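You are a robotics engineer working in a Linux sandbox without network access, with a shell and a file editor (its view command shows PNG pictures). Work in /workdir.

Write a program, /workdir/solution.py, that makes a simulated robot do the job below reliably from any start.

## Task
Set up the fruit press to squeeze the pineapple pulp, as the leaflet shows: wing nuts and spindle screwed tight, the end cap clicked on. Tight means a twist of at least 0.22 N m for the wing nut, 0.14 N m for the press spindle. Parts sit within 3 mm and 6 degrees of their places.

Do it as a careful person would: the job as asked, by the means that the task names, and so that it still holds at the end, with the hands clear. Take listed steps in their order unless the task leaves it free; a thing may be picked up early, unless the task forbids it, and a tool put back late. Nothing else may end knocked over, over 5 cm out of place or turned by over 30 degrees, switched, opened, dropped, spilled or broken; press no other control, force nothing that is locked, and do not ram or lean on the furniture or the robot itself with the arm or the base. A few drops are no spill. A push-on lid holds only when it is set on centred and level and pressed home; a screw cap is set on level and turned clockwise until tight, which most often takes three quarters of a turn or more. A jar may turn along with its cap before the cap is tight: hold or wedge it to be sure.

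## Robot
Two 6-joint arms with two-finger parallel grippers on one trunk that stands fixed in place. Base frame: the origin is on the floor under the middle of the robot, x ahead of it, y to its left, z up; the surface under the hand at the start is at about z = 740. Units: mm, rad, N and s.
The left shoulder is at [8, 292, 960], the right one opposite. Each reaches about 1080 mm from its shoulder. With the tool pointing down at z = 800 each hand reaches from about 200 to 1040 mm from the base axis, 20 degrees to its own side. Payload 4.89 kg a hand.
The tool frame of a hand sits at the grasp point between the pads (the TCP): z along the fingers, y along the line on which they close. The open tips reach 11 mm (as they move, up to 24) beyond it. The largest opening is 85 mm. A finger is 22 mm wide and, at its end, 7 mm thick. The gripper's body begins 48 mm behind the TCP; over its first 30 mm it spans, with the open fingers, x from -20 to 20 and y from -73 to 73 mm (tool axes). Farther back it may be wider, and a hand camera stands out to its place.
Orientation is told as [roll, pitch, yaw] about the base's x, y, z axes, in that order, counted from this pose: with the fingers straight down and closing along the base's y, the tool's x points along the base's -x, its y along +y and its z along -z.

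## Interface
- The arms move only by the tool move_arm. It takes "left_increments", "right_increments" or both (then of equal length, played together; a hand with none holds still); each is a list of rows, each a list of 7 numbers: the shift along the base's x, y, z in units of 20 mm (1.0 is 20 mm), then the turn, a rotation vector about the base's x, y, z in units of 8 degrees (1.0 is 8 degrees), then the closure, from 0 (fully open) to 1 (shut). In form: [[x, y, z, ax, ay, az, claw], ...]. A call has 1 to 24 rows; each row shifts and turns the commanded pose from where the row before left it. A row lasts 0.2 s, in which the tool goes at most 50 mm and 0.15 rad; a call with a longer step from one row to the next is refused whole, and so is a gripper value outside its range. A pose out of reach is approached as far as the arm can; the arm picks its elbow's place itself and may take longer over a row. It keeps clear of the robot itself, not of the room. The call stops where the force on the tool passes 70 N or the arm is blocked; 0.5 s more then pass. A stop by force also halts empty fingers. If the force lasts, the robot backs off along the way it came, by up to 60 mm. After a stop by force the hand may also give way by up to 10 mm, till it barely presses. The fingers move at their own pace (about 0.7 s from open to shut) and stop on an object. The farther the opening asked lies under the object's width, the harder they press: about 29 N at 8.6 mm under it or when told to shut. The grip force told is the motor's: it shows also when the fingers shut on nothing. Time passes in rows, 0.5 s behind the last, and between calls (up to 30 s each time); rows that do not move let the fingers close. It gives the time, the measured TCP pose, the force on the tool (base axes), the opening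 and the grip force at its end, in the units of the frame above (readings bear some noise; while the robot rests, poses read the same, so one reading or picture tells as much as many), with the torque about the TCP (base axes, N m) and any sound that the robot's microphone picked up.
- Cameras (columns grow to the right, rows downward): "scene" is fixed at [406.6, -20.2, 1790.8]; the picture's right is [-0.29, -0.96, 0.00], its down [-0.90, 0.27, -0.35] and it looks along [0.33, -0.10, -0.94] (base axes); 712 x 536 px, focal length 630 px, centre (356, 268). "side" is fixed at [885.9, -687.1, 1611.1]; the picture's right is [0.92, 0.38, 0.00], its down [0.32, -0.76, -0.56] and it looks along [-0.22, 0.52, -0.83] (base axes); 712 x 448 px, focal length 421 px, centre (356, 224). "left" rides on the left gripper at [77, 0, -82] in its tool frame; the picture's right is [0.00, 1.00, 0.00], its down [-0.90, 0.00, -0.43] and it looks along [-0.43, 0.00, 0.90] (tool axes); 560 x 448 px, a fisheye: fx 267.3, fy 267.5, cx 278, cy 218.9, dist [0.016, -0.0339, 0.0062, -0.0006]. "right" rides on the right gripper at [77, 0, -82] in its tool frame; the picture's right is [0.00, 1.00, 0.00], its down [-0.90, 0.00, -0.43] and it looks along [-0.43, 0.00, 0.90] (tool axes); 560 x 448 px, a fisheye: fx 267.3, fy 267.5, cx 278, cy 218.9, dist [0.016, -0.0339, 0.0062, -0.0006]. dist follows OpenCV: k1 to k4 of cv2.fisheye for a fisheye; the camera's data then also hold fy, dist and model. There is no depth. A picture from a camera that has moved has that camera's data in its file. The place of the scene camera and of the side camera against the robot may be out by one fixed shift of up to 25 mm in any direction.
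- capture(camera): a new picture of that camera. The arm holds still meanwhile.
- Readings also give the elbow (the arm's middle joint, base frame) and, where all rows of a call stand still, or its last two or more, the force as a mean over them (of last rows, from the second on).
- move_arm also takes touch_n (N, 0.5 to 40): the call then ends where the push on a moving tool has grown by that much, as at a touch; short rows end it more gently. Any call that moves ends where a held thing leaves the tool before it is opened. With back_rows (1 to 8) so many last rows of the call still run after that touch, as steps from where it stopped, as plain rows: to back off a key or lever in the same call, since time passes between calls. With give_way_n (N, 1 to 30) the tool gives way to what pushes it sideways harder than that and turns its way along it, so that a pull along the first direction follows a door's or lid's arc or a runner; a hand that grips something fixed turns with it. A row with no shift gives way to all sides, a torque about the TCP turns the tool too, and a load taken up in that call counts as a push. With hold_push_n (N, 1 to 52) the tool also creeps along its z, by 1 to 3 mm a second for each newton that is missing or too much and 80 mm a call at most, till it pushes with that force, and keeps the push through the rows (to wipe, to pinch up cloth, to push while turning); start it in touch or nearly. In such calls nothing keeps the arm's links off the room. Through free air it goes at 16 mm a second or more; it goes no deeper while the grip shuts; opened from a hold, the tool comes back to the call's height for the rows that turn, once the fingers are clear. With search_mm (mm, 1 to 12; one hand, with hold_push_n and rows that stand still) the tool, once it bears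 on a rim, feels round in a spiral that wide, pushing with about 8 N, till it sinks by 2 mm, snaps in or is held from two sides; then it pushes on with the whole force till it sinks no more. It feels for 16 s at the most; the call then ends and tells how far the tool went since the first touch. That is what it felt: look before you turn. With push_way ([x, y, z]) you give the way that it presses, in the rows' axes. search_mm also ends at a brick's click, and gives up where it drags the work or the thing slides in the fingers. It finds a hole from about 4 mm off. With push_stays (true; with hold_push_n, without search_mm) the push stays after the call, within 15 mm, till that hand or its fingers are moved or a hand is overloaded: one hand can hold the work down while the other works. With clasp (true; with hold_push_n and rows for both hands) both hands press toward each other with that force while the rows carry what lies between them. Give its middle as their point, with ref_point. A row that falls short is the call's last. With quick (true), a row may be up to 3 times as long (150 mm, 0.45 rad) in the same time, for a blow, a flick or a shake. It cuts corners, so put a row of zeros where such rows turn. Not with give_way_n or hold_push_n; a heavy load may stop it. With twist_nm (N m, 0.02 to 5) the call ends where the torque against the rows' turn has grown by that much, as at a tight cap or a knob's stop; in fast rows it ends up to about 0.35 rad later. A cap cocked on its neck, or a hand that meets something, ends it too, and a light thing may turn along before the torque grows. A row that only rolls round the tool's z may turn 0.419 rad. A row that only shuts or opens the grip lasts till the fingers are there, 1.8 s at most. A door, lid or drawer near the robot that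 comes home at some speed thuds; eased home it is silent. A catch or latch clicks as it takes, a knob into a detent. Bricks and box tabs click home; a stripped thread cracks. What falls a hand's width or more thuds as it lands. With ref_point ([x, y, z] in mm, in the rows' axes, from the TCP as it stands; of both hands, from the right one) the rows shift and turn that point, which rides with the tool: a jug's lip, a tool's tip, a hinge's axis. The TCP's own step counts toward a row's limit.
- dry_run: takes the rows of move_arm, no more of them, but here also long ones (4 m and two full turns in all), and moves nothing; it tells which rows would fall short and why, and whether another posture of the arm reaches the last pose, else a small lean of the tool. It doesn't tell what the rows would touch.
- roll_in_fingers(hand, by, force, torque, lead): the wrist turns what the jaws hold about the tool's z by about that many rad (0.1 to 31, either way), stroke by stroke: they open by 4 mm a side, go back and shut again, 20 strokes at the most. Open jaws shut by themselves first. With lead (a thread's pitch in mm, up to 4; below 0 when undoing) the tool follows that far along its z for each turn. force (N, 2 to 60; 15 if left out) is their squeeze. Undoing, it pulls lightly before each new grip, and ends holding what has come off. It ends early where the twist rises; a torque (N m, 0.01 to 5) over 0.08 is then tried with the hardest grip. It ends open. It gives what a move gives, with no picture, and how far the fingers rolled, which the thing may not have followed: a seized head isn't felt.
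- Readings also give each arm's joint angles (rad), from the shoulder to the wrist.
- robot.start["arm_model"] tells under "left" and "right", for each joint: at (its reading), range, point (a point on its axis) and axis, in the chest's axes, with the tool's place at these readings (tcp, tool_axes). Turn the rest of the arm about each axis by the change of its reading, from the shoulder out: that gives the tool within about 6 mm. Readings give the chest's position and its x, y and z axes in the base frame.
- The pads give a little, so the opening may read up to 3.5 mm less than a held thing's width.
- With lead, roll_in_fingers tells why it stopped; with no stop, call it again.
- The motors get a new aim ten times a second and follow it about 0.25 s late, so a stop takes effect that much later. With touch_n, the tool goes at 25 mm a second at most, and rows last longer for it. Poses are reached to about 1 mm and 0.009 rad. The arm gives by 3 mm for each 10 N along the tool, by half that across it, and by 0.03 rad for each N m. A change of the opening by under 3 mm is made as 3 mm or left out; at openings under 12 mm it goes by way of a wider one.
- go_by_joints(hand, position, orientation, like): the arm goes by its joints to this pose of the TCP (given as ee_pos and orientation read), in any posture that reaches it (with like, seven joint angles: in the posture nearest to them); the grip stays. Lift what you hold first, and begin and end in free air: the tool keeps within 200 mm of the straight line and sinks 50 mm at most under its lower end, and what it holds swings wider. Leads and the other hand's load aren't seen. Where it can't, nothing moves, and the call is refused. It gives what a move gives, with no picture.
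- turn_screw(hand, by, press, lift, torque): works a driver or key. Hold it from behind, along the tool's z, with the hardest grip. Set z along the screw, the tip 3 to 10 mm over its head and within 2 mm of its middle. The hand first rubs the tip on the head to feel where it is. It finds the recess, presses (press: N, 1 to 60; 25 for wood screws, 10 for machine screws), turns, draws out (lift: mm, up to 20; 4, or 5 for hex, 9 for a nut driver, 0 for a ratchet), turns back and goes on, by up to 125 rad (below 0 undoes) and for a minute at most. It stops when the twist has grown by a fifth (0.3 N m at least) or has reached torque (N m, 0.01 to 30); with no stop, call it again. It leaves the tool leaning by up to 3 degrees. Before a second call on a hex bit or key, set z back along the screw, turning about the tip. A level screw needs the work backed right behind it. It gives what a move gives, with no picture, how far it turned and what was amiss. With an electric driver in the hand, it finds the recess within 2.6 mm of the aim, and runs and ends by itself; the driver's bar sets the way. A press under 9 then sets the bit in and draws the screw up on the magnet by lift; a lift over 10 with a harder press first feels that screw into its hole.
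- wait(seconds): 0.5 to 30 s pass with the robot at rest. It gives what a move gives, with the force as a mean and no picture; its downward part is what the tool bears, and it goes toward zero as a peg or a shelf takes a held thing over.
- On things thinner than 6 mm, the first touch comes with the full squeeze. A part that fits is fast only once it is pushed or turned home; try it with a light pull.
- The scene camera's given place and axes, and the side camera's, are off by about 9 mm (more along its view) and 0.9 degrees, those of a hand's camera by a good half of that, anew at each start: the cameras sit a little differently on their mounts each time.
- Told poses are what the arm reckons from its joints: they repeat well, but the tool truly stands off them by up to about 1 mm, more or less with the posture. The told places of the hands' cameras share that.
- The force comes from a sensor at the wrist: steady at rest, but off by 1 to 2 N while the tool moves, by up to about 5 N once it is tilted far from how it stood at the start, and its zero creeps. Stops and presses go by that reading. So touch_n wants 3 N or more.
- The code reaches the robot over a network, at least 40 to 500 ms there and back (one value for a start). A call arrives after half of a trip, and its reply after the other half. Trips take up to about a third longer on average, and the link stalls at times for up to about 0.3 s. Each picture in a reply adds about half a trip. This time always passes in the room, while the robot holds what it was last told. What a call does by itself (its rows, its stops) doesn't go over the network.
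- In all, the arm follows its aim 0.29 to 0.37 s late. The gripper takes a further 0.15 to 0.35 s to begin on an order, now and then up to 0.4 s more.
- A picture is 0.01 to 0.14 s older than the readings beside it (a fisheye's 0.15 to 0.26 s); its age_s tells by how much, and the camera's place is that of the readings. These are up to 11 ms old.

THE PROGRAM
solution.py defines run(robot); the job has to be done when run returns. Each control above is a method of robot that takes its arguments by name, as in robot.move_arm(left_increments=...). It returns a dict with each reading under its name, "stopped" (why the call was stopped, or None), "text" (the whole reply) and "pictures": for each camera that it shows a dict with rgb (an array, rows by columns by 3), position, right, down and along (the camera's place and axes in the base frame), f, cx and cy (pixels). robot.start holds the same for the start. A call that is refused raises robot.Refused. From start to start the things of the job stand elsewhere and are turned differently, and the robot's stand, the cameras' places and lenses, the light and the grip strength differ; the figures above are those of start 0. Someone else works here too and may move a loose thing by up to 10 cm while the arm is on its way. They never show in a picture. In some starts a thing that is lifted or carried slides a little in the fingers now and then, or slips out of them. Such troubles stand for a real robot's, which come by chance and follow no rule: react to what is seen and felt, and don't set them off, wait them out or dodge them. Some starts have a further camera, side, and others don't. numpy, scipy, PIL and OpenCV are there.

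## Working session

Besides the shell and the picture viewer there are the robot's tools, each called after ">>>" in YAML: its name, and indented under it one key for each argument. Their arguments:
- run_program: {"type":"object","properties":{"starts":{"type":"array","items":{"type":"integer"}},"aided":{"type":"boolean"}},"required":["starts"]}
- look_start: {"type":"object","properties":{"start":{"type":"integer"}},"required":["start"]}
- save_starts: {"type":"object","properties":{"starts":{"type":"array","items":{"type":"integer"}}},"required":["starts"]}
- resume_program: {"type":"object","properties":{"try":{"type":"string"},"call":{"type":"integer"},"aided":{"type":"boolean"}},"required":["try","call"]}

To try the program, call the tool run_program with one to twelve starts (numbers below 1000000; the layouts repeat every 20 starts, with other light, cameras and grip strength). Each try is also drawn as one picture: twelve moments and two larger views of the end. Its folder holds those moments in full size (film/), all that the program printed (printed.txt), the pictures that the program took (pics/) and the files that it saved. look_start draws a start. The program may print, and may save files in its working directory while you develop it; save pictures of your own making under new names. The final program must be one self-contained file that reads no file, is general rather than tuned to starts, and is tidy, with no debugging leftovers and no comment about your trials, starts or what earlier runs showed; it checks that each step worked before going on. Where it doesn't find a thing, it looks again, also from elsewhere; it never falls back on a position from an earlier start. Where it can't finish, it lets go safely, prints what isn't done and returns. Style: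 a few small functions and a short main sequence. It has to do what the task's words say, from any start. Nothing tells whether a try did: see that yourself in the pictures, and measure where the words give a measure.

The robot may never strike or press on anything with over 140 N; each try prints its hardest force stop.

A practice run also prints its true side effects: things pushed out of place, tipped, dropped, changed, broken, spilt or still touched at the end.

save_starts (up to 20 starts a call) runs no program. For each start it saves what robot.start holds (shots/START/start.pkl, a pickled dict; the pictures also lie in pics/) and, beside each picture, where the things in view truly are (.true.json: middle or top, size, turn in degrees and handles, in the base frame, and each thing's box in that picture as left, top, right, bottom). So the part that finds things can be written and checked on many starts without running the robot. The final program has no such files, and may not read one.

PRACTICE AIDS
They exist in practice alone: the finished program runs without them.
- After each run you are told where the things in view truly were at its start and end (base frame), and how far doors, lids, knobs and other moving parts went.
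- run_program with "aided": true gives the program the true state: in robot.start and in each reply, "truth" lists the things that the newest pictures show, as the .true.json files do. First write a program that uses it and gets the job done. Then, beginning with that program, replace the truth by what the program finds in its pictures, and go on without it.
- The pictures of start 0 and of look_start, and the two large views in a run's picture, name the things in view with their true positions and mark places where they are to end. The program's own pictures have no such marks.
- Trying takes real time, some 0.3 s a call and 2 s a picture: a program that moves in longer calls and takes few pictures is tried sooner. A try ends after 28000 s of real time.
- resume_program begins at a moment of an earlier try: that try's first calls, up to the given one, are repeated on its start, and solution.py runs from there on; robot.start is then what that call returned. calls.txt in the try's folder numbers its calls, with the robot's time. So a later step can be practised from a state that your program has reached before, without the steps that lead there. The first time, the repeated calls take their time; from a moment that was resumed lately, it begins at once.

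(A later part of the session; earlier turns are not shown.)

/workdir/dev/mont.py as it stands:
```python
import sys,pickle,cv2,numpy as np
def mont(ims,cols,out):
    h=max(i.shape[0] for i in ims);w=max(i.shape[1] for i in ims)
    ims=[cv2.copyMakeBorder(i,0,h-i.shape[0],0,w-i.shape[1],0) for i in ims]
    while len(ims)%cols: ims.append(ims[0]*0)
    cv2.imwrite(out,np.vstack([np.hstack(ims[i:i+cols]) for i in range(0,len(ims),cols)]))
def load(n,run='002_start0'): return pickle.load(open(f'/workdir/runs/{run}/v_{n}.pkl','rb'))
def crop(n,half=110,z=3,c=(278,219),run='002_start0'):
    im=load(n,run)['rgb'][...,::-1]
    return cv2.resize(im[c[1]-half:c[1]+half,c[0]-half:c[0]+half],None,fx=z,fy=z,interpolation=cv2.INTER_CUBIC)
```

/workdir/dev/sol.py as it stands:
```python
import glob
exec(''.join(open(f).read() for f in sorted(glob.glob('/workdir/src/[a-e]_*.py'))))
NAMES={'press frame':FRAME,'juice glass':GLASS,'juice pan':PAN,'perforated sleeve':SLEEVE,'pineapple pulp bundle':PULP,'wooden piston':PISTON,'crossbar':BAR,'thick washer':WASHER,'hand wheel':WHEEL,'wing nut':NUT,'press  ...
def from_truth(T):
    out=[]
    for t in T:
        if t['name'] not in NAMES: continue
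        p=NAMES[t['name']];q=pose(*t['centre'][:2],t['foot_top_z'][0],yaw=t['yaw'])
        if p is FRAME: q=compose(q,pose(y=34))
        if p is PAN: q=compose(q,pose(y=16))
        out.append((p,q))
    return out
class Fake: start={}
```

>>> run_program:
  starts: [0,1,2,3,4,5,6,7]
  aided: true

```text
start 0: the program ran to its end; ended at 301 s after 120 calls; force stops 0; side effects: none; picture: runs/010_start0/film.png
truly, at the start (base frame, mm): press frame middle [684.0, -99.0, 858.0], turned -84.0 degrees; juice glass middle [500.0, -140.0, 765.0], turned -139.0 degrees; juice pan middle [939.0, 59.0, 753.0], turned 106.0 degrees; perforated sleeve middle [922.0, 236.0, 775.0], turned -169.0 degrees; pineapple pulp bundle middle [653.0, 175.0, 763.0], turned -93.0 degrees; wooden piston middle [670.0, 306.0, 763.0], turned 176.0 degrees; crossbar middle [656.0, -380.0, 752.0], turned -99.0 degrees; thick washer middle [533.0, -286.0, 758.0], turned -84.0 degrees; thick washer middle [538.0, -335.0, 758.0], turned -84.0 degrees; hand wheel middle [805.0, -484.0, 748.0], turned 174.0 degrees; wing nut middle [543.0, -390.0, 758.0], turned 6.0 degrees; wing nut middle [548.0, -440.0, 758.0], turned 6.0 degrees; press spindle middle [775.0, -323.0, 801.0], turned -113.0 degrees; end cap middle [553.0, -487.0, 757.0], turned -84.0 degrees; parts board middle [543.0, -385.0, 748.0], turned -84.0 degrees; small saucer middle [653.0, 175.0, 748.0], turned -93.0 degrees
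truly, at the end (base frame, mm): press frame middle [684.0, -99.0, 858.0], turned -84.0 degrees; juice glass middle [500.0, -140.0, 765.0], turned -139.0 degrees; juice pan middle [939.0, 59.0, 753.0], turned 106.0 degrees; perforated sleeve middle [922.0, 236.0, 775.0], turned -169.0 degrees; pineapple pulp bundle middle [653.0, 175.0, 763.0], turned -93.0 degrees; wooden piston middle [670.0, 306.0, 763.0], turned 176.0 degrees; crossbar middle [656.0, -380.0, 752.0], turned -99.0 degrees; thick washer middle [533.0, -286.0, 758.0], turned -84.0 degrees; thick washer middle [538.0, -335.0, 758.0], turned -84.0 degrees; hand wheel middle [805.0, -484.0, 748.0], turned 174.0 degrees; wing nut middle [543.0, -390.0, 758.0], turned 6.0 degrees; wing nut middle [548.0, -440.0, 758.0], turned 6.0 degrees; press spindle middle [775.0, -323.0, 801.0], turned -113.0 degrees; end cap middle [553.0, -487.0, 757.0], turned -84.0 degrees; parts board middle [543.0, -385.0, 748.0], turned -84.0 degrees; cracker tray middle [615.0, 665.0, 761.0], turned -90.0 degrees

start 1: the program ran to its end; ended at 300 s after 117 calls; force stops 0; side effects: none; picture: runs/010_start1/film.png
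truly, at the start (base frame, mm): press frame middle [661.0, 0.0, 858.0], turned -89.0 degrees; juice glass middle [505.0, 167.0, 765.0], turned 93.0 degrees; juice pan middle [812.0, 241.0, 753.0], turned -64.0 degrees; perforated sleeve middle [755.0, 413.0, 775.0], turned -10.0 degrees; pineapple pulp bundle middle [531.0, 283.0, 763.0], turned -96.0 degrees; wooden piston middle [594.0, 404.0, 763.0], turned -96.0 degrees; crossbar middle [486.0, -367.0, 752.0], turned 85.0 degrees; thick washer middle [563.0, -221.0, 758.0], turned -85.0 degrees; thick washer middle [568.0, -270.0, 758.0], turned -85.0 degrees; hand wheel middle [729.0, -401.0, 748.0], turned -121.0 degrees; wing nut middle [573.0, -325.0, 758.0], turned 5.0 degrees; wing nut middle [578.0, -375.0, 758.0], turned 5.0 degrees; press spindle middle [719.0, -194.0, 801.0], turned -115.0 degrees; end cap middle [582.0, -422.0, 757.0], turned -85.0 degrees; parts board middle [573.0, -320.0, 748.0], turned -85.0 degrees; small saucer middle [531.0, 283.0, 748.0], turned -96.0 degrees
truly, at the end (base frame, mm): press frame middle [661.0, 0.0, 858.0], turned -89.0 degrees; juice glass middle [505.0, 167.0, 765.0], turned 93.0 degrees; juice pan middle [812.0, 241.0, 753.0], turned -64.0 degrees; perforated sleeve middle [755.0, 413.0, 775.0], turned -10.0 degrees; pineapple pulp bundle middle [531.0, 283.0, 763.0], turned -96.0 degrees; wooden piston middle [594.0, 404.0, 763.0], turned -96.0 degrees; crossbar middle [486.0, -367.0, 752.0], turned 85.0 degrees; thick washer middle [563.0, -221.0, 758.0], turned -85.0 degrees; thick washer middle [568.0, -270.0, 758.0], turned -85.0 degrees; hand wheel middle [729.0, -401.0, 748.0], turned -121.0 degrees; wing nut middle [573.0, -325.0, 758.0],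 turned 5.0 degrees; wing nut middle [578.0, -375.0, 758.0], turned 5.0 degrees; press spindle middle [719.0, -194.0, 801.0], turned -115.0 degrees; end cap middle [582.0, -422.0, 757.0], turned -85.0 degrees; parts board middle [573.0, -320.0, 748.0], turned -85.0 degrees; small saucer middle [531.0, 283.0, 748.0], turned -96.0 degrees

start 2: the program ran to its end; ended at 296 s after 113 calls; force stops 0; side effects: none; picture: runs/010_start2/film.png
truly, at the start (base frame, mm): press frame middle [671.0, -164.0, 858.0], turned -95.0 degrees; juice glass middle [469.0, -66.0, 765.0], turned -124.0 degrees; juice pan middle [715.0, 81.0, 753.0], turned 167.0 degrees; perforated sleeve middle [895.0, 186.0, 775.0], turned -5.0 degrees; pineapple pulp bundle middle [510.0, 156.0, 763.0], turned -94.0 degrees; wooden piston middle [717.0, 233.0, 763.0], turned -169.0 degrees; crossbar middle [617.0, -427.0, 752.0], turned -95.0 degrees; thick washer middle [533.0, -336.0, 758.0], turned -96.0 degrees; thick washer middle [528.0, -386.0, 758.0], turned -96.0 degrees; hand wheel middle [785.0, -495.0, 748.0], turned -105.0 degrees; wing nut middle [521.0, -441.0, 758.0], turned -6.0 degrees; wing nut middle [516.0, -490.0, 758.0], turned -6.0 degrees; press spindle middle [734.0, -340.0, 801.0], turned -79.0 degrees; end cap middle [511.0, -537.0, 757.0], turned -96.0 degrees; parts board middle [522.0, -436.0, 748.0], turned -96.0 degrees; small saucer middle [510.0, 156.0, 748.0], turned -94.0 degrees
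truly, at the end (base frame, mm): press frame middle [671.0, -164.0, 858.0], turned -95.0 degrees; juice glass middle [469.0, -66.0, 765.0], turned -124.0 degrees; juice pan middle [715.0, 81.0, 753.0], turned 167.0 degrees; perforated sleeve middle [895.0, 186.0, 775.0], turned -5.0 degrees; pineapple pulp bundle middle [510.0, 156.0, 763.0], turned -94.0 degrees; wooden piston middle [717.0, 233.0, 763.0], turned -169.0 degrees; crossbar middle [617.0, -427.0, 752.0], turned -95.0 degrees; thick washer middle [533.0, -336.0, 758.0], turned -96.0 degrees; thick washer middle [528.0, -386.0, 758.0], turned -96.0 degrees; hand wheel middle [785.0, -495.0, 748.0], turned -105.0 degrees; wing nut middle [521.0, -441.0, 758.0], turned -6.0 degrees; wing nut middle [516.0, -490.0, 758.0], turned -6.0 degrees; press spindle middle [734.0, -340.0, 801.0], turned -79.0 degrees; end cap middle [511.0, -537.0, 757.0], turned -96.0 degrees; parts board middle [522.0, -436.0, 748.0], turned -96.0 degrees; cracker tray middle [565.0, 615.0, 761.0], turned -90.0 degrees

start 3: the program ran to its end; ended at 326 s after 120 calls; force stops 0; side effects: none; picture: runs/010_start3/film.png
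truly, at the start (base frame, mm): press frame middle [647.0, -149.0, 858.0], turned 102.0 degrees; juice glass middle [469.0, -266.0, 765.0], turned 69.0 degrees; juice pan middle [701.0, 83.0, 753.0], turned -103.0 degrees; perforated sleeve middle [756.0, 239.0, 775.0], turned -55.0 degrees; pineapple pulp bundle middle [491.0, 98.0, 763.0], turned -91.0 degrees; wooden piston middle [637.0, 248.0, 763.0], turned -78.0 degrees; crossbar middle [618.0, -441.0, 752.0], turned -94.0 degrees; thick washer middle [505.0, -355.0, 758.0], turned -88.0 degrees; thick washer middle [506.0, -405.0, 758.0], turned -88.0 degrees; hand wheel middle [730.0, -533.0, 748.0], turned 130.0 degrees; wing nut middle [508.0, -460.0, 758.0], turned 2.0 degrees; wing nut middle [509.0, -510.0, 758.0], turned 2.0 degrees; press spindle middle [717.0, -364.0, 801.0], turned -76.0 degrees; end cap middle [511.0, -557.0, 757.0], turned -88.0 degrees; parts board middle [508.0, -455.0, 748.0], turned -88.0 degrees; small saucer middle [491.0, 98.0, 748.0], turned -91.0 degrees
truly, at the end (base frame, mm): press frame middle [647.0, -149.0, 858.0], turned 102.0 degrees; juice glass middle [469.0, -266.0, 765.0], turned 69.0 degrees; juice pan middle [701.0, 83.0, 753.0], turned -103.0 degrees; perforated sleeve middle [756.0, 239.0, 775.0], turned -55.0 degrees; pineapple pulp bundle middle [491.0, 98.0, 763.0], turned -91.0 degrees; wooden piston middle [637.0, 248.0, 763.0], turned -78.0 degrees; crossbar middle [618.0, -441.0, 752.0], turned -94.0 degrees; thick washer middle [505.0, -355.0, 758.0], turned -88.0 degrees; thick washer middle [506.0, -405.0, 758.0], turned -88.0 degrees; hand wheel middle [730.0, -533.0, 748.0], turned 130.0 degrees; wing nut middle [508.0, -460.0, 758.0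], turned 2.0 degrees; wing nut middle [509.0, -510.0, 758.0], turned 2.0 degrees; press spindle middle [717.0, -364.0, 801.0], turned -76.0 degrees; end cap middle [511.0, -557.0, 757.0], turned -88.0 degrees; parts board middle [508.0, -455.0, 748.0], turned -88.0 degrees; cracker tray middle [565.0, 615.0, 761.0], turned -90.0 degrees

start 4: the program ran to its end; ended at 298 s after 117 calls; force stops 0; side effects: none; picture: runs/010_start4/film.png
truly, at the start (base frame, mm): press frame middle [544.0, -31.0, 858.0], turned -177.0 degrees; juice glass middle [656.0, 155.0, 765.0], turned 103.0 degrees; juice pan middle [806.0, 188.0, 753.0], turned -113.0 degrees; perforated sleeve middle [766.0, 348.0, 775.0], turned 98.0 degrees; pineapple pulp bundle middle [542.0, 180.0, 763.0], turned -100.0 degrees; wooden piston middle [597.0, 375.0, 763.0], turned 29.0 degrees; crossbar middle [612.0, -331.0, 752.0], turned -89.0 degrees; thick washer middle [526.0, -284.0, 758.0], turned -93.0 degrees; thick washer middle [523.0, -334.0, 758.0], turned -93.0 degrees; hand wheel middle [710.0, -455.0, 748.0], turned 176.0 degrees; wing nut middle [520.0, -389.0, 758.0], turned -3.0 degrees; wing nut middle [518.0, -438.0, 758.0], turned -3.0 degrees; press spindle middle [723.0, -124.0, 801.0], turned -103.0 degrees; end cap middle [515.0, -485.0, 757.0], turned -93.0 degrees; parts board middle [521.0, -384.0, 748.0], turned -93.0 degrees; leaflet middle [928.0, -298.0, 873.0], turned -78.0 degrees
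truly, at the end (base frame, mm): press frame middle [544.0, -31.0, 858.0], turned -177.0 degrees; juice glass middle [656.0, 155.0, 765.0], turned 103.0 degrees; juice pan middle [806.0, 188.0, 753.0], turned -113.0 degrees; perforated sleeve middle [766.0, 348.0, 775.0], turned 98.0 degrees; pineapple pulp bundle middle [542.0, 180.0, 763.0], turned -100.0 degrees; wooden piston middle [597.0, 375.0, 763.0], turned 29.0 degrees; crossbar middle [612.0, -331.0, 752.0], turned -89.0 degrees; thick washer middle [526.0, -284.0, 758.0], turned -93.0 degrees; thick washer middle [523.0, -334.0, 758.0], turned -93.0 degrees; hand wheel middle [710.0, -455.0, 748.0], turned 176.0 degrees; wing nut middle [520.0, -389.0, 758.0], turned -3.0 degrees; wing nut middle [518.0, -438.0, 758.0], turned -3.0 degrees; press spindle middle [723.0, -124.0, 801.0], turned -103.0 degrees; end cap middle [515.0, -485.0, 757.0], turned -93.0 degrees; parts board middle [521.0, -384.0, 748.0], turned -93.0 degrees; white bearing middle [480.0, -735.0, 758.0], turned -90.0 degrees

start 5: the program ran to its end; ended at 307 s after 116 calls; force stops 0; side effects: none; picture: runs/010_start5/film.png
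truly, at the start (base frame, mm): press frame middle [721.0, -99.0, 858.0], turned -94.0 degrees; juice glass middle [680.0, 103.0, 765.0], turned 58.0 degrees; juice pan middle [823.0, 129.0, 753.0], turned -94.0 degrees; perforated sleeve middle [779.0, 277.0, 775.0], turned 111.0 degrees; pineapple pulp bundle middle [622.0, 217.0, 763.0], turned -84.0 degrees; wooden piston middle [568.0, 83.0, 763.0], turned 62.0 degrees; crossbar middle [709.0, -362.0, 752.0], turned -75.0 degrees; thick washer middle [576.0, -293.0, 758.0], turned -92.0 degrees; thick washer middle [574.0, -343.0, 758.0], turned -92.0 degrees; hand wheel middle [839.0, -429.0, 748.0], turned 97.0 degrees; wing nut middle [572.0, -398.0, 758.0], turned -2.0 degrees; wing nut middle [570.0, -448.0, 758.0], turned -2.0 degrees; press spindle middle [841.0, -285.0, 801.0], turned -71.0 degrees; end cap middle [568.0, -495.0, 757.0], turned -92.0 degrees; small saucer middle [622.0, 217.0, 748.0], turned -84.0 degrees; parts board middle [572.0, -393.0, 748.0], turned -92.0 degrees
truly, at the end (base frame, mm): press frame middle [721.0, -99.0, 858.0], turned -94.0 degrees; juice glass middle [680.0, 103.0, 765.0], turned 58.0 degrees; juice pan middle [896.0, 97.0, 753.0], turned -95.0 degrees; perforated sleeve middle [779.0, 277.0, 775.0], turned 111.0 degrees; pineapple pulp bundle middle [622.0, 217.0, 763.0], turned -84.0 degrees; wooden piston middle [568.0, 83.0, 763.0], turned 62.0 degrees; crossbar middle [709.0, -362.0, 752.0], turned -75.0 degrees; thick washer middle [576.0, -293.0, 758.0], turned -92.0 degrees; thick washer middle [574.0, -343.0, 758.0], turned -92.0 degrees; hand wheel middle [839.0, -429.0, 748.0], turned 97.0 degrees; wing nut middle [572.0, -398.0, 758.0], turned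 -2.0 degrees; wing nut middle [570.0, -448.0, 758.0], turned -2.0 degrees; press spindle middle [841.0, -285.0, 801.0], turned -71.0 degrees; end cap middle [568.0, -495.0, 757.0], turned -92.0 degrees; parts board middle [572.0, -393.0, 748.0], turned -92.0 degrees; cracker tray middle [665.0, 665.0, 761.0], turned -90.0 degrees

start 6: the program ran to its end; ended at 311 s after 119 calls; force stops 0; side effects: none; picture: runs/010_start6/film.png
truly, at the start (base frame, mm): press frame middle [733.0, -118.0, 858.0], turned -82.0 degrees; juice glass middle [529.0, 62.0, 765.0], turned 62.0 degrees; juice pan middle [733.0, 121.0, 753.0], turned 86.0 degrees; perforated sleeve middle [678.0, 280.0, 775.0], turned -85.0 degrees; pineapple pulp bundle middle [562.0, 205.0, 763.0], turned -89.0 degrees; wooden piston middle [545.0, 325.0, 763.0], turned -90.0 degrees; crossbar middle [731.0, -383.0, 752.0], turned 175.0 degrees; thick washer middle [556.0, -260.0, 758.0], turned -100.0 degrees; thick washer middle [547.0, -310.0, 758.0], turned -100.0 degrees; hand wheel middle [700.0, -545.0, 748.0], turned 159.0 degrees; wing nut middle [538.0, -364.0, 758.0], turned -10.0 degrees; wing nut middle [529.0, -413.0, 758.0], turned -10.0 degrees; press spindle middle [675.0, -304.0, 801.0], turned -103.0 degrees; end cap middle [521.0, -459.0, 757.0], turned -100.0 degrees; spindle block middle [675.0, -304.0, 762.0], turned -103.0 degrees; parts board middle [539.0, -359.0, 748.0], turned -100.0 degrees
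truly, at the end (base frame, mm): press frame middle [733.0, -118.0, 858.0], turned -82.0 degrees; juice glass middle [529.0, 62.0, 765.0], turned 62.0 degrees; juice pan middle [733.0, 121.0, 753.0], turned 86.0 degrees; perforated sleeve middle [678.0, 280.0, 775.0], turned -85.0 degrees; pineapple pulp bundle middle [562.0, 205.0, 763.0], turned -89.0 degrees; wooden piston middle [545.0, 325.0, 763.0], turned -90.0 degrees; crossbar middle [731.0, -383.0, 752.0], turned 175.0 degrees; thick washer middle [556.0, -260.0, 758.0], turned -100.0 degrees; thick washer middle [547.0, -310.0, 758.0], turned -100.0 degrees; hand wheel middle [700.0, -545.0, 748.0], turned 159.0 degrees; wing nut middle [538.0, -364.0, 758.0], turned -10.0 degrees; wing nut middle [529.0, -413.0, 758.0], turned -10.0 degrees; press spindle middle [675.0, -304.0, 801.0], turned -103.0 degrees; end cap middle [521.0, -459.0, 757.0], turned -100.0 degrees; parts board middle [539.0, -359.0, 748.0], turned -100.0 degrees; cracker tray middle [615.0, 665.0, 761.0], turned -90.0 degrees

start 7: the program ran to its end; ended at 316 s after 118 calls; force stops 0; side effects: none; picture: runs/010_start7/film.png
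truly, at the start (base frame, mm): press frame middle [586.0, -54.0, 858.0], turned -87.0 degrees; juice glass middle [400.0, -114.0, 765.0], turned -15.0 degrees; juice pan middle [624.0, 189.0, 753.0], turned 0.0 degrees; perforated sleeve middle [771.0, 170.0, 775.0], turned 24.0 degrees; pineapple pulp bundle middle [481.0, 245.0, 763.0], turned -97.0 degrees; wooden piston middle [440.0, 373.0, 763.0], turned 127.0 degrees; crossbar middle [556.0, -356.0, 752.0], turned -78.0 degrees; thick washer middle [421.0, -220.0, 758.0], turned -81.0 degrees; thick washer middle [428.0, -269.0, 758.0], turned -81.0 degrees; hand wheel middle [681.0, -402.0, 748.0], turned 3.0 degrees; wing nut middle [436.0, -324.0, 758.0], turned 9.0 degrees; wing nut middle [444.0, -373.0, 758.0], turned 9.0 degrees; press spindle middle [651.0, -287.0, 801.0], turned -113.0 degrees; end cap middle [451.0, -420.0, 757.0], turned -81.0 degrees; small saucer middle [481.0, 245.0, 748.0], turned -97.0 degrees; spindle block middle [651.0, -287.0, 762.0], turned -113.0 degrees
truly, at the end (base frame, mm): press frame middle [586.0, -54.0, 858.0], turned -87.0 degrees; juice glass middle [400.0, -114.0, 765.0], turned -15.0 degrees; juice pan middle [624.0, 189.0, 753.0], turned 0.0 degrees; perforated sleeve middle [771.0, 170.0, 775.0], turned 24.0 degrees; pineapple pulp bundle middle [481.0, 245.0, 763.0], turned -97.0 degrees; wooden piston middle [440.0, 373.0, 763.0], turned 127.0 degrees; crossbar middle [556.0, -356.0, 752.0], turned -78.0 degrees; thick washer middle [421.0, -220.0, 758.0], turned -81.0 degrees; thick washer middle [428.0, -269.0, 758.0], turned -81.0 degrees; hand wheel middle [681.0, -402.0, 748.0], turned 3.0 degrees; wing nut middle [436.0, -324.0, 758.0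], turned 9.0 degrees; wing nut middle [444.0, -373.0, 758.0], turned 9.0 degrees; press spindle middle [651.0, -287.0, 801.0], turned -113.0 degrees; end cap middle [451.0, -420.0, 757.0], turned -81.0 degrees; parts board middle [436.0, -319.0, 748.0], turned -81.0 degrees; small saucer middle [481.0, 245.0, 748.0], turned -97.0 degrees
```

>>> run_program:
  starts: [8,9,10,11,12,13,14,15,16,17,18,19]
  aided: true

```text
start 8: the program ran to its end; ended at 288 s after 119 calls; force stops 0; side effects: none; picture: runs/011_start8/film.png
truly, at the start (base frame, mm): press frame middle [723.0, 69.0, 858.0], turned 93.0 degrees; juice glass middle [546.0, 446.0, 765.0], turned -176.0 degrees; juice pan middle [760.0, 276.0, 753.0], turned -93.0 degrees; perforated sleeve middle [837.0, 428.0, 775.0], turned 133.0 degrees; pineapple pulp bundle middle [582.0, 299.0, 763.0], turned -77.0 degrees; wooden piston middle [699.0, 424.0, 763.0], turned 3.0 degrees; crossbar middle [713.0, -174.0, 752.0], turned -78.0 degrees; thick washer middle [610.0, -102.0, 758.0], turned -103.0 degrees; thick washer middle [599.0, -151.0, 758.0], turned -103.0 degrees; hand wheel middle [757.0, -394.0, 748.0], turned -125.0 degrees; wing nut middle [587.0, -205.0, 758.0], turned -13.0 degrees; wing nut middle [576.0, -254.0, 758.0], turned -13.0 degrees; press spindle middle [840.0, -185.0, 801.0], turned -81.0 degrees; end cap middle [566.0, -299.0, 757.0], turned -103.0 degrees; parts board middle [588.0, -200.0, 748.0], turned -103.0 degrees; small saucer middle [582.0, 299.0, 748.0], turned -77.0 degrees
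truly, at the end (base frame, mm): press frame middle [723.0, 69.0, 858.0], turned 93.0 degrees; juice glass middle [546.0, 446.0, 765.0], turned -176.0 degrees; juice pan middle [760.0, 276.0, 753.0], turned -93.0 degrees; perforated sleeve middle [837.0, 428.0, 775.0], turned 133.0 degrees; pineapple pulp bundle middle [582.0, 299.0, 763.0], turned -77.0 degrees; wooden piston middle [699.0, 424.0, 763.0], turned 3.0 degrees; crossbar middle [713.0, -174.0, 752.0], turned -78.0 degrees; thick washer middle [610.0, -102.0, 758.0], turned -103.0 degrees; thick washer middle [599.0, -151.0, 758.0], turned -103.0 degrees; hand wheel middle [757.0, -394.0, 748.0], turned -125.0 degrees; wing nut middle [587.0, -205.0, 758.0], turned -13.0 degrees; wing nut middle [576.0, -254.0, 758.0], turned -13.0 degrees; press spindle middle [840.0, -185.0, 801.0], turned -81.0 degrees; end cap middle [566.0, -299.0, 757.0], turned -103.0 degrees; white bearing middle [580.0, -635.0, 758.0], turned -90.0 degrees; small saucer middle [582.0, 299.0, 748.0], turned -77.0 degrees

start 9: the program ran to its end; ended at 289 s after 118 calls; force stops 0; side effects: none; picture: runs/011_start9/film.png
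truly, at the start (base frame, mm): press frame middle [812.0, -89.0, 858.0], turned -107.0 degrees; juice glass middle [589.0, 104.0, 765.0], turned 60.0 degrees; juice pan middle [893.0, 158.0, 753.0], turned -87.0 degrees; perforated sleeve middle [878.0, 291.0, 775.0], turned 84.0 degrees; pineapple pulp bundle middle [631.0, 214.0, 763.0], turned -92.0 degrees; wooden piston middle [732.0, 333.0, 763.0], turned -109.0 degrees; crossbar middle [778.0, -362.0, 752.0], turned -77.0 degrees; thick washer middle [638.0, -295.0, 758.0], turned -96.0 degrees; thick washer middle [633.0, -345.0, 758.0], turned -96.0 degrees; hand wheel middle [903.0, -533.0, 748.0], turned 53.0 degrees; wing nut middle [627.0, -400.0, 758.0], turned -6.0 degrees; wing nut middle [622.0, -450.0, 758.0], turned -6.0 degrees; press spindle middle [890.0, -284.0, 801.0], turned -96.0 degrees; end cap middle [617.0, -496.0, 757.0], turned -96.0 degrees; parts board middle [628.0, -395.0, 748.0], turned -96.0 degrees; small saucer middle [631.0, 214.0, 748.0], turned -92.0 degrees
truly, at the end (base frame, mm): press frame middle [812.0, -89.0, 858.0], turned -107.0 degrees; juice glass middle [628.0, 39.0, 765.0], turned 74.0 degrees; juice pan middle [893.0, 158.0, 753.0], turned -87.0 degrees; perforated sleeve middle [878.0, 291.0, 775.0], turned 84.0 degrees; pineapple pulp bundle middle [631.0, 214.0, 763.0], turned -92.0 degrees; wooden piston middle [732.0, 333.0, 763.0], turned -109.0 degrees; crossbar middle [778.0, -362.0, 752.0], turned -77.0 degrees; thick washer middle [638.0, -295.0, 758.0], turned -96.0 degrees; thick washer middle [633.0, -345.0, 758.0], turned -96.0 degrees; hand wheel middle [903.0, -533.0, 748.0], turned 53.0 degrees; wing nut middle [627.0, -400.0, 758.0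], turned -6.0 degrees; wing nut middle [622.0, -450.0, 758.0], turned -6.0 degrees; press spindle middle [890.0, -284.0, 801.0], turned -96.0 degrees; end cap middle [617.0, -496.0, 757.0], turned -96.0 degrees; parts board middle [628.0, -395.0, 748.0], turned -96.0 degrees

start 10: the program ran to its end; ended at 322 s after 116 calls; force stops 0; side effects: none; picture: runs/011_start10/film.png
truly, at the start (base frame, mm): press frame middle [514.0, 4.0, 858.0], turned -174.0 degrees; juice glass middle [624.0, 233.0, 765.0], turned 102.0 degrees; juice pan middle [784.0, 160.0, 753.0], turned -157.0 degrees; perforated sleeve middle [669.0, 339.0, 775.0], turned -126.0 degrees; pineapple pulp bundle middle [442.0, 301.0, 763.0], turned -107.0 degrees; wooden piston middle [467.0, 424.0, 763.0], turned -96.0 degrees; crossbar middle [541.0, -346.0, 752.0], turned -97.0 degrees; thick washer middle [408.0, -163.0, 758.0], turned -85.0 degrees; thick washer middle [413.0, -213.0, 758.0], turned -85.0 degrees; hand wheel middle [694.0, -274.0, 748.0], turned 125.0 degrees; wing nut middle [417.0, -268.0, 758.0], turned 5.0 degrees; wing nut middle [421.0, -317.0, 758.0], turned 5.0 degrees; press spindle middle [711.0, -127.0, 801.0], turned -95.0 degrees; end cap middle [425.0, -364.0, 757.0], turned -85.0 degrees; small saucer middle [442.0, 301.0, 748.0], turned -107.0 degrees; leaflet middle [892.0, -331.0, 873.0], turned -88.0 degrees
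truly, at the end (base frame, mm): press frame middle [514.0, 4.0, 858.0], turned -174.0 degrees; juice glass middle [624.0, 233.0, 765.0], turned 102.0 degrees; juice pan middle [784.0, 160.0, 753.0], turned -157.0 degrees; perforated sleeve middle [669.0, 339.0, 775.0], turned -126.0 degrees; pineapple pulp bundle middle [442.0, 301.0, 763.0], turned -107.0 degrees; wooden piston middle [467.0, 424.0, 763.0], turned -96.0 degrees; crossbar middle [541.0, -346.0, 752.0], turned -97.0 degrees; thick washer middle [408.0, -163.0, 758.0], turned -85.0 degrees; thick washer middle [413.0, -213.0, 758.0], turned -85.0 degrees; hand wheel middle [694.0, -274.0, 748.0], turned 125.0 degrees; wing nut middle [417.0, -268.0, 758.0], turned 5.0 degrees; wing nut middle [421.0, -317.0, 758.0], turned 5.0 degrees; press spindle middle [711.0, -127.0, 801.0], turned -95.0 degrees; end cap middle [425.0, -364.0, 757.0], turned -85.0 degrees; small saucer middle [442.0, 301.0, 748.0], turned -107.0 degrees; white bearing middle [430.0, -685.0, 758.0], turned -90.0 degrees

start 11: the program ran to its end; ended at 313 s after 117 calls; force stops 0; side effects: none; picture: runs/011_start11/film.png
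truly, at the start (base frame, mm): press frame middle [666.0, 36.0, 858.0], turned 88.0 degrees; juice glass middle [486.0, -21.0, 765.0], turned -12.0 degrees; juice pan middle [867.0, 233.0, 753.0], turned -4.0 degrees; perforated sleeve middle [824.0, 419.0, 775.0], turned -52.0 degrees; pineapple pulp bundle middle [542.0, 278.0, 763.0], turned -121.0 degrees; wooden piston middle [517.0, 417.0, 763.0], turned -96.0 degrees; crossbar middle [685.0, -235.0, 752.0], turned -98.0 degrees; thick washer middle [502.0, -108.0, 758.0], turned -91.0 degrees; thick washer middle [501.0, -158.0, 758.0], turned -91.0 degrees; hand wheel middle [814.0, -301.0, 748.0], turned 1.0 degrees; wing nut middle [499.0, -213.0, 758.0], turned -1.0 degrees; wing nut middle [498.0, -263.0, 758.0], turned -1.0 degrees; press spindle middle [804.0, -166.0, 801.0], turned -106.0 degrees; end cap middle [497.0, -310.0, 757.0], turned -91.0 degrees; small saucer middle [542.0, 278.0, 748.0], turned -121.0 degrees; parts board middle [500.0, -208.0, 748.0], turned -91.0 degrees
truly, at the end (base frame, mm): press frame middle [666.0, 36.0, 858.0], turned 88.0 degrees; juice glass middle [486.0, -21.0, 765.0], turned -12.0 degrees; juice pan middle [867.0, 233.0, 753.0], turned -4.0 degrees; perforated sleeve middle [824.0, 419.0, 775.0], turned -52.0 degrees; pineapple pulp bundle middle [542.0, 278.0, 763.0], turned -121.0 degrees; wooden piston middle [517.0, 417.0, 763.0], turned -96.0 degrees; crossbar middle [685.0, -235.0, 752.0], turned -98.0 degrees; thick washer middle [502.0, -108.0, 758.0], turned -91.0 degrees; thick washer middle [501.0, -158.0, 758.0], turned -91.0 degrees; hand wheel middle [814.0, -301.0, 748.0], turned 1.0 degrees; wing nut middle [499.0, -213.0, 758.0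], turned -1.0 degrees; wing nut middle [498.0, -263.0, 758.0], turned -1.0 degrees; press spindle middle [804.0, -166.0, 801.0], turned -106.0 degrees; end cap middle [497.0, -310.0, 757.0], turned -91.0 degrees; white bearing middle [530.0, -635.0, 758.0], turned -90.0 degrees; white bearing middle [580.0, -635.0, 758.0], turned -90.0 degrees

start 12: the program ran to its end; ended at 329 s after 117 calls; force stops 0; side effects: none; picture: runs/011_start12/film.png
truly, at the start (base frame, mm): press frame middle [721.0, -104.0, 858.0], turned -85.0 degrees; juice glass middle [524.0, -63.0, 765.0], turned -27.0 degrees; juice pan middle [809.0, 114.0, 753.0], turned -81.0 degrees; perforated sleeve middle [781.0, 273.0, 775.0], turned -169.0 degrees; pineapple pulp bundle middle [579.0, 152.0, 763.0], turned -58.0 degrees; wooden piston middle [599.0, 293.0, 763.0], turned -67.0 degrees; crossbar middle [654.0, -445.0, 752.0], turned 77.0 degrees; thick washer middle [499.0, -256.0, 758.0], turned -90.0 degrees; thick washer middle [499.0, -306.0, 758.0], turned -90.0 degrees; hand wheel middle [792.0, -445.0, 748.0], turned -163.0 degrees; wing nut middle [499.0, -361.0, 758.0], turned 0.0 degrees; wing nut middle [499.0, -411.0, 758.0], turned 0.0 degrees; press spindle middle [794.0, -304.0, 801.0], turned -88.0 degrees; end cap middle [499.0, -458.0, 757.0], turned -90.0 degrees; small saucer middle [579.0, 152.0, 748.0], turned -58.0 degrees; parts board middle [499.0, -356.0, 748.0], turned -90.0 degrees
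truly, at the end (base frame, mm): press frame middle [721.0, -104.0, 858.0], turned -85.0 degrees; juice glass middle [524.0, -63.0, 765.0], turned -27.0 degrees; juice pan middle [809.0, 114.0, 753.0], turned -81.0 degrees; perforated sleeve middle [781.0, 273.0, 775.0], turned -169.0 degrees; pineapple pulp bundle middle [579.0, 152.0, 763.0], turned -58.0 degrees; wooden piston middle [599.0, 293.0, 763.0], turned -67.0 degrees; crossbar middle [654.0, -445.0, 752.0], turned 77.0 degrees; thick washer middle [499.0, -256.0, 758.0], turned -90.0 degrees; thick washer middle [499.0, -306.0, 758.0], turned -90.0 degrees; hand wheel middle [792.0, -445.0, 748.0], turned -163.0 degrees; wing nut middle [499.0, -361.0, 758.0], turned 0.0 degrees; wing nut middle [499.0, -411.0, 758.0], turned 0.0 degrees; press spindle middle [794.0, -304.0, 801.0], turned -88.0 degrees; end cap middle [499.0, -458.0, 757.0], turned -90.0 degrees; parts board middle [499.0, -356.0, 748.0], turned -90.0 degrees; cracker tray middle [615.0, 665.0, 761.0], turned -90.0 degrees

start 13: the program ran to its end; ended at 292 s after 119 calls; force stops 0; side effects: none; picture: runs/011_start13/film.png
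truly, at the start (base frame, mm): press frame middle [685.0, -3.0, 858.0], turned 81.0 degrees; juice glass middle [505.0, -27.0, 765.0], turned 128.0 degrees; juice pan middle [772.0, 236.0, 753.0], turned -89.0 degrees; perforated sleeve middle [802.0, 397.0, 775.0], turned -114.0 degrees; pineapple pulp bundle middle [549.0, 296.0, 763.0], turned -109.0 degrees; wooden piston middle [486.0, 159.0, 763.0], turned -126.0 degrees; crossbar middle [645.0, -259.0, 752.0], turned -84.0 degrees; thick washer middle [514.0, -186.0, 758.0], turned -86.0 degrees; thick washer middle [517.0, -236.0, 758.0], turned -86.0 degrees; hand wheel middle [706.0, -450.0, 748.0], turned -154.0 degrees; wing nut middle [521.0, -291.0, 758.0], turned 4.0 degrees; wing nut middle [524.0, -341.0, 758.0], turned 4.0 degrees; press spindle middle [726.0, -211.0, 801.0], turned -78.0 degrees; end cap middle [527.0, -388.0, 757.0], turned -86.0 degrees; parts board middle [521.0, -286.0, 748.0], turned -86.0 degrees; small saucer middle [549.0, 296.0, 748.0], turned -109.0 degrees
truly, at the end (base frame, mm): press frame middle [685.0, -3.0, 858.0], turned 81.0 degrees; juice glass middle [505.0, -27.0, 765.0], turned 128.0 degrees; juice pan middle [772.0, 236.0, 753.0], turned -89.0 degrees; perforated sleeve middle [802.0, 397.0, 775.0], turned -114.0 degrees; pineapple pulp bundle middle [549.0, 296.0, 763.0], turned -109.0 degrees; wooden piston middle [486.0, 159.0, 763.0], turned -126.0 degrees; crossbar middle [645.0, -259.0, 752.0], turned -84.0 degrees; thick washer middle [514.0, -186.0, 758.0], turned -86.0 degrees; thick washer middle [517.0, -236.0, 758.0], turned -86.0 degrees; hand wheel middle [706.0, -450.0, 748.0], turned -154.0 degrees; wing nut middle [521.0, -291.0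, 758.0], turned 4.0 degrees; wing nut middle [524.0, -341.0, 758.0], turned 4.0 degrees; press spindle middle [726.0, -211.0, 801.0], turned -78.0 degrees; end cap middle [527.0, -388.0, 757.0], turned -86.0 degrees; small saucer middle [549.0, 296.0, 748.0], turned -109.0 degrees; parts board middle [521.0, -286.0, 748.0], turned -86.0 degrees

start 14: the program ran to its end; ended at 302 s after 117 calls; force stops 0; side effects: none; picture: runs/011_start14/film.png
truly, at the start (base frame, mm): press frame middle [771.0, 58.0, 858.0], turned -71.0 degrees; juice glass middle [592.0, 463.0, 765.0], turned -100.0 degrees; juice pan middle [857.0, 301.0, 753.0], turned -84.0 degrees; perforated sleeve middle [789.0, 446.0, 775.0], turned 162.0 degrees; pineapple pulp bundle middle [630.0, 278.0, 763.0], turned -91.0 degrees; wooden piston middle [682.0, 465.0, 763.0], turned -94.0 degrees; crossbar middle [749.0, -246.0, 752.0], turned -91.0 degrees; thick washer middle [655.0, -126.0, 758.0], turned -93.0 degrees; thick washer middle [653.0, -176.0, 758.0], turned -93.0 degrees; hand wheel middle [869.0, -269.0, 748.0], turned -125.0 degrees; wing nut middle [650.0, -231.0, 758.0], turned -3.0 degrees; wing nut middle [647.0, -281.0, 758.0], turned -3.0 degrees; press spindle middle [887.0, -158.0, 801.0], turned -88.0 degrees; end cap middle [644.0, -328.0, 757.0], turned -93.0 degrees; small saucer middle [630.0, 279.0, 748.0], turned -91.0 degrees; parts board middle [650.0, -226.0, 748.0], turned -93.0 degrees
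truly, at the end (base frame, mm): press frame middle [771.0, 58.0, 858.0], turned -71.0 degrees; juice glass middle [592.0, 463.0, 765.0], turned -100.0 degrees; juice pan middle [943.0, 300.0, 753.0], turned -85.0 degrees; perforated sleeve middle [789.0, 446.0, 775.0], turned 162.0 degrees; pineapple pulp bundle middle [630.0, 278.0, 763.0], turned -91.0 degrees; wooden piston middle [682.0, 465.0, 763.0], turned -94.0 degrees; crossbar middle [749.0, -246.0, 752.0], turned -91.0 degrees; thick washer middle [655.0, -126.0, 758.0], turned -93.0 degrees; thick washer middle [653.0, -176.0, 758.0], turned -93.0 degrees; hand wheel middle [869.0, -269.0, 748.0], turned -125.0 degrees; wing nut middle [650.0, -231.0, 758.0], turned -3.0 degrees; wing nut middle [647.0, -281.0, 758.0], turned -3.0 degrees; press spindle middle [887.0, -158.0, 801.0], turned -88.0 degrees; end cap middle [644.0, -328.0, 757.0], turned -93.0 degrees; white bearing middle [630.0, -635.0, 758.0], turned -90.0 degrees; small saucer middle [630.0, 279.0, 748.0], turned -91.0 degrees

start 15: the program ran to its end; ended at 294 s after 118 calls; force stops 0; side effects: none; picture: runs/011_start15/film.png
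truly, at the start (base frame, mm): press frame middle [597.0, 60.0, 858.0], turned 152.0 degrees; juice glass middle [844.0, 177.0, 765.0], turned 48.0 degrees; juice pan middle [669.0, 285.0, 753.0], turned -90.0 degrees; perforated sleeve middle [852.0, 413.0, 775.0], turned 17.0 degrees; pineapple pulp bundle middle [474.0, 375.0, 763.0], turned -94.0 degrees; wooden piston middle [633.0, 411.0, 763.0], turned -19.0 degrees; crossbar middle [656.0, -441.0, 752.0], turned -6.0 degrees; thick washer middle [510.0, -158.0, 758.0], turned -99.0 degrees; thick washer middle [502.0, -207.0, 758.0], turned -99.0 degrees; hand wheel middle [672.0, -312.0, 748.0], turned 176.0 degrees; wing nut middle [494.0, -262.0, 758.0], turned -9.0 degrees; wing nut middle [486.0, -311.0, 758.0], turned -9.0 degrees; press spindle middle [733.0, -185.0, 801.0], turned -70.0 degrees; end cap middle [479.0, -357.0, 757.0], turned -99.0 degrees; parts board middle [494.0, -257.0, 748.0], turned -99.0 degrees; small saucer middle [474.0, 375.0, 748.0], turned -94.0 degrees
truly, at the end (base frame, mm): press frame middle [597.0, 60.0, 858.0], turned 152.0 degrees; juice glass middle [847.0, 105.0, 765.0], turned 48.0 degrees; juice pan middle [669.0, 285.0, 753.0], turned -90.0 degrees; perforated sleeve middle [852.0, 413.0, 775.0], turned 17.0 degrees; pineapple pulp bundle middle [474.0, 375.0, 763.0], turned -94.0 degrees; wooden piston middle [633.0, 411.0, 763.0], turned -19.0 degrees; crossbar middle [656.0, -441.0, 752.0], turned -6.0 degrees; thick washer middle [510.0, -158.0, 758.0], turned -99.0 degrees; thick washer middle [502.0, -207.0, 758.0], turned -99.0 degrees; hand wheel middle [672.0, -312.0, 748.0], turned 176.0 degrees; wing nut middle [494.0, -262.0, 758.0],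 turned -9.0 degrees; wing nut middle [486.0, -311.0, 758.0], turned -9.0 degrees; press spindle middle [733.0, -185.0, 801.0], turned -70.0 degrees; end cap middle [479.0, -357.0, 757.0], turned -99.0 degrees; small saucer middle [474.0, 375.0, 748.0], turned -94.0 degrees; white bearing middle [480.0, -635.0, 758.0], turned -90.0 degrees

start 16: the program ran to its end; ended at 295 s after 117 calls; force stops 0; side effects: none; picture: runs/011_start16/film.png
truly, at the start (base frame, mm): press frame middle [796.0, 40.0, 858.0], turned -85.0 degrees; juice glass middle [608.0, 140.0, 765.0], turned 171.0 degrees; juice pan middle [841.0, 253.0, 753.0], turned 88.0 degrees; perforated sleeve middle [918.0, 396.0, 775.0], turned 6.0 degrees; pineapple pulp bundle middle [661.0, 285.0, 763.0], turned -91.0 degrees; wooden piston middle [643.0, 410.0, 763.0], turned -33.0 degrees; crossbar middle [747.0, -257.0, 752.0], turned -100.0 degrees; thick washer middle [603.0, -169.0, 758.0], turned -87.0 degrees; thick washer middle [605.0, -219.0, 758.0], turned -87.0 degrees; hand wheel middle [862.0, -395.0, 748.0], turned -82.0 degrees; wing nut middle [608.0, -274.0, 758.0], turned 3.0 degrees; wing nut middle [611.0, -324.0, 758.0], turned 3.0 degrees; press spindle middle [878.0, -248.0, 801.0], turned -99.0 degrees; end cap middle [614.0, -371.0, 757.0], turned -87.0 degrees; small saucer middle [661.0, 285.0, 748.0], turned -91.0 degrees; parts board middle [608.0, -269.0, 748.0], turned -87.0 degrees
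truly, at the end (base frame, mm): press frame middle [796.0, 40.0, 858.0], turned -85.0 degrees; juice glass middle [608.0, 140.0, 765.0], turned 171.0 degrees; juice pan middle [841.0, 253.0, 753.0], turned 88.0 degrees; perforated sleeve middle [918.0, 396.0, 775.0], turned 6.0 degrees; pineapple pulp bundle middle [661.0, 285.0, 763.0], turned -91.0 degrees; wooden piston middle [643.0, 410.0, 763.0], turned -33.0 degrees; crossbar middle [713.0, -174.0, 752.0], turned -100.0 degrees; thick washer middle [603.0, -169.0, 758.0], turned -87.0 degrees; thick washer middle [605.0, -219.0, 758.0], turned -87.0 degrees; hand wheel middle [862.0, -395.0, 748.0], turned -82.0 degrees; wing nut middle [608.0, -274.0, 758.0], turned 3.0 degrees; wing nut middle [611.0, -324.0, 758.0], turned 3.0 degrees; press spindle middle [878.0, -248.0, 801.0], turned -99.0 degrees; end cap middle [614.0, -371.0, 757.0], turned -87.0 degrees; parts board middle [608.0, -269.0, 748.0], turned -87.0 degrees; white bearing middle [630.0, -685.0, 758.0], turned -90.0 degrees

start 17: the program ran to its end; ended at 296 s after 117 calls; force stops 0; side effects: none; picture: runs/011_start17/film.png
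truly, at the start (base frame, mm): press frame middle [645.0, -105.0, 858.0], turned -180.0 degrees; juice glass middle [574.0, 52.0, 765.0], turned 165.0 degrees; juice pan middle [717.0, 155.0, 753.0], turned 1.0 degrees; perforated sleeve middle [859.0, -57.0, 775.0], turned 3.0 degrees; pineapple pulp bundle middle [531.0, 190.0, 763.0], turned -90.0 degrees; wooden piston middle [662.0, 310.0, 763.0], turned -146.0 degrees; crossbar middle [651.0, -408.0, 752.0], turned -87.0 degrees; thick washer middle [511.0, -276.0, 758.0], turned -87.0 degrees; thick washer middle [514.0, -326.0, 758.0], turned -87.0 degrees; hand wheel middle [760.0, -442.0, 748.0], turned -73.0 degrees; wing nut middle [517.0, -381.0, 758.0], turned 3.0 degrees; wing nut middle [520.0, -431.0, 758.0], turned 3.0 degrees; press spindle middle [741.0, -280.0, 801.0], turned -94.0 degrees; end cap middle [523.0, -478.0, 757.0], turned -87.0 degrees; small saucer middle [531.0, 190.0, 748.0], turned -90.0 degrees; parts board middle [517.0, -376.0, 748.0], turned -87.0 degrees
truly, at the end (base frame, mm): press frame middle [645.0, -105.0, 858.0], turned -180.0 degrees; juice glass middle [574.0, 52.0, 765.0], turned 165.0 degrees; juice pan middle [717.0, 155.0, 753.0], turned 1.0 degrees; perforated sleeve middle [859.0, -57.0, 775.0], turned 3.0 degrees; pineapple pulp bundle middle [531.0, 190.0, 763.0], turned -90.0 degrees; wooden piston middle [662.0, 310.0, 763.0], turned -146.0 degrees; crossbar middle [651.0, -408.0, 752.0], turned -87.0 degrees; thick washer middle [511.0, -276.0, 758.0], turned -87.0 degrees; thick washer middle [514.0, -326.0, 758.0], turned -87.0 degrees; hand wheel middle [760.0, -442.0, 748.0], turned -73.0 degrees; wing nut middle [517.0, -381.0, 758.0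], turned 3.0 degrees; wing nut middle [520.0, -431.0, 758.0], turned 3.0 degrees; press spindle middle [741.0, -280.0, 801.0], turned -94.0 degrees; end cap middle [523.0, -478.0, 757.0], turned -87.0 degrees; parts board middle [517.0, -376.0, 748.0], turned -87.0 degrees; cracker tray middle [615.0, 665.0, 761.0], turned -90.0 degrees

start 18: the program ran to its end; ended at 281 s after 114 calls; force stops 0; side effects: none; picture: runs/011_start18/film.png
truly, at the start (base frame, mm): press frame middle [691.0, -135.0, 858.0], turned -90.0 degrees; juice glass middle [635.0, 45.0, 765.0], turned 147.0 degrees; juice pan middle [887.0, 124.0, 753.0], turned 47.0 degrees; perforated sleeve middle [900.0, -40.0, 775.0], turned 83.0 degrees; pineapple pulp bundle middle [665.0, 160.0, 763.0], turned -90.0 degrees; wooden piston middle [700.0, 265.0, 763.0], turned -90.0 degrees; crossbar middle [770.0, -378.0, 752.0], turned -76.0 degrees; thick washer middle [642.0, -295.0, 758.0], turned -88.0 degrees; thick washer middle [644.0, -345.0, 758.0], turned -88.0 degrees; hand wheel middle [888.0, -245.0, 748.0], turned 1.0 degrees; wing nut middle [646.0, -400.0, 758.0], turned 2.0 degrees; wing nut middle [648.0, -450.0, 758.0], turned 2.0 degrees; press spindle middle [913.0, -356.0, 801.0], turned -84.0 degrees; end cap middle [650.0, -497.0, 757.0], turned -88.0 degrees; small saucer middle [665.0, 160.0, 748.0], turned -90.0 degrees; parts board middle [646.0, -395.0, 748.0], turned -88.0 degrees
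truly, at the end (base frame, mm): press frame middle [691.0, -135.0, 858.0], turned -90.0 degrees; juice glass middle [635.0, 45.0, 765.0], turned 147.0 degrees; juice pan middle [887.0, 124.0, 753.0], turned 47.0 degrees; perforated sleeve middle [848.0, -88.0, 775.0], turned 82.0 degrees; pineapple pulp bundle middle [665.0, 160.0, 763.0], turned -90.0 degrees; wooden piston middle [700.0, 265.0, 763.0], turned -90.0 degrees; crossbar middle [770.0, -378.0, 752.0], turned -76.0 degrees; thick washer middle [642.0, -295.0, 758.0], turned -88.0 degrees; thick washer middle [644.0, -345.0, 758.0], turned -88.0 degrees; hand wheel middle [888.0, -245.0, 748.0], turned 1.0 degrees; wing nut middle [646.0, -400.0, 758.0], turned 2.0 degrees; wing nut middle [648.0, -450.0, 758.0], turned 2.0 degrees; press spindle middle [913.0, -356.0, 801.0], turned -84.0 degrees; end cap middle [650.0, -497.0, 757.0], turned -88.0 degrees; parts board middle [646.0, -395.0, 748.0], turned -88.0 degrees; cracker tray middle [715.0, 615.0, 761.0], turned -90.0 degrees

start 19: the program ran to its end; ended at 299 s after 116 calls; force stops 0; side effects: none; picture: runs/011_start19/film.png
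truly, at the start (base frame, mm): press frame middle [791.0, -30.0, 858.0], turned -90.0 degrees; juice glass middle [629.0, 33.0, 765.0], turned -94.0 degrees; juice pan middle [857.0, 218.0, 753.0], turned -121.0 degrees; perforated sleeve middle [929.0, 386.0, 775.0], turned 87.0 degrees; pineapple pulp bundle middle [592.0, 277.0, 763.0], turned -110.0 degrees; wooden piston middle [806.0, 372.0, 763.0], turned 95.0 degrees; crossbar middle [530.0, -371.0, 752.0], turned -85.0 degrees; thick washer middle [626.0, -90.0, 758.0], turned -94.0 degrees; thick washer middle [622.0, -140.0, 758.0], turned -94.0 degrees; hand wheel middle [749.0, -337.0, 748.0], turned -84.0 degrees; wing nut middle [619.0, -195.0, 758.0], turned -4.0 degrees; wing nut middle [616.0, -245.0, 758.0], turned -4.0 degrees; press spindle middle [835.0, -201.0, 801.0], turned -83.0 degrees; end cap middle [612.0, -292.0, 757.0], turned -94.0 degrees; parts board middle [619.0, -190.0, 748.0], turned -94.0 degrees; small saucer middle [592.0, 277.0, 748.0], turned -110.0 degrees
truly, at the end (base frame, mm): press frame middle [791.0, -30.0, 858.0], turned -90.0 degrees; juice glass middle [629.0, 33.0, 765.0], turned -94.0 degrees; juice pan middle [857.0, 218.0, 753.0], turned -121.0 degrees; perforated sleeve middle [929.0, 386.0, 775.0], turned 87.0 degrees; pineapple pulp bundle middle [592.0, 277.0, 763.0], turned -110.0 degrees; wooden piston middle [806.0, 372.0, 763.0], turned 95.0 degrees; crossbar middle [530.0, -371.0, 752.0], turned -85.0 degrees; thick washer middle [626.0, -90.0, 758.0], turned -94.0 degrees; thick washer middle [622.0, -140.0, 758.0], turned -94.0 degrees; hand wheel middle [749.0, -337.0, 748.0], turned -84.0 degrees; wing nut middle [619.0, -195.0, 758.0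], turned -4.0 degrees; wing nut middle [616.0, -245.0, 758.0], turned -4.0 degrees; press spindle middle [835.0, -201.0, 801.0], turned -83.0 degrees; end cap middle [612.0, -292.0, 757.0], turned -94.0 degrees; white bearing middle [580.0, -685.0, 758.0], turned -90.0 degrees; small saucer middle [592.0, 277.0, 748.0], turned -110.0 degrees
```

```bash
cd /workdir
cat > dev/data.py <<'E'
from sol import *
import pickle,functools
from mont import mont
@functools.lru_cache(3)
def data(s):
    D=pickle.load(open(glob.glob(f'/workdir/runs/01[01]_start{s}/data.pkl')[0],'rb'))
    for d in D: d['pic']['rgb']=cv2.imdecode(d['pic']['png'],1)
    return D
E
cd dev; python - <<'E'
from data import *
ims=[]
for s in range(20):
    D=data(s)
    ims.append(cv2.resize([d for d in D if d['tag']=='survey'][3 if s%2 else 4]['pic']['rgb'][:330,:,::-1],None,fx=.7,fy=.7,interpolation=cv2.INTER_AREA))
mont(ims,4,'/tmp/a.png')
E
```

```text
(no output)
```

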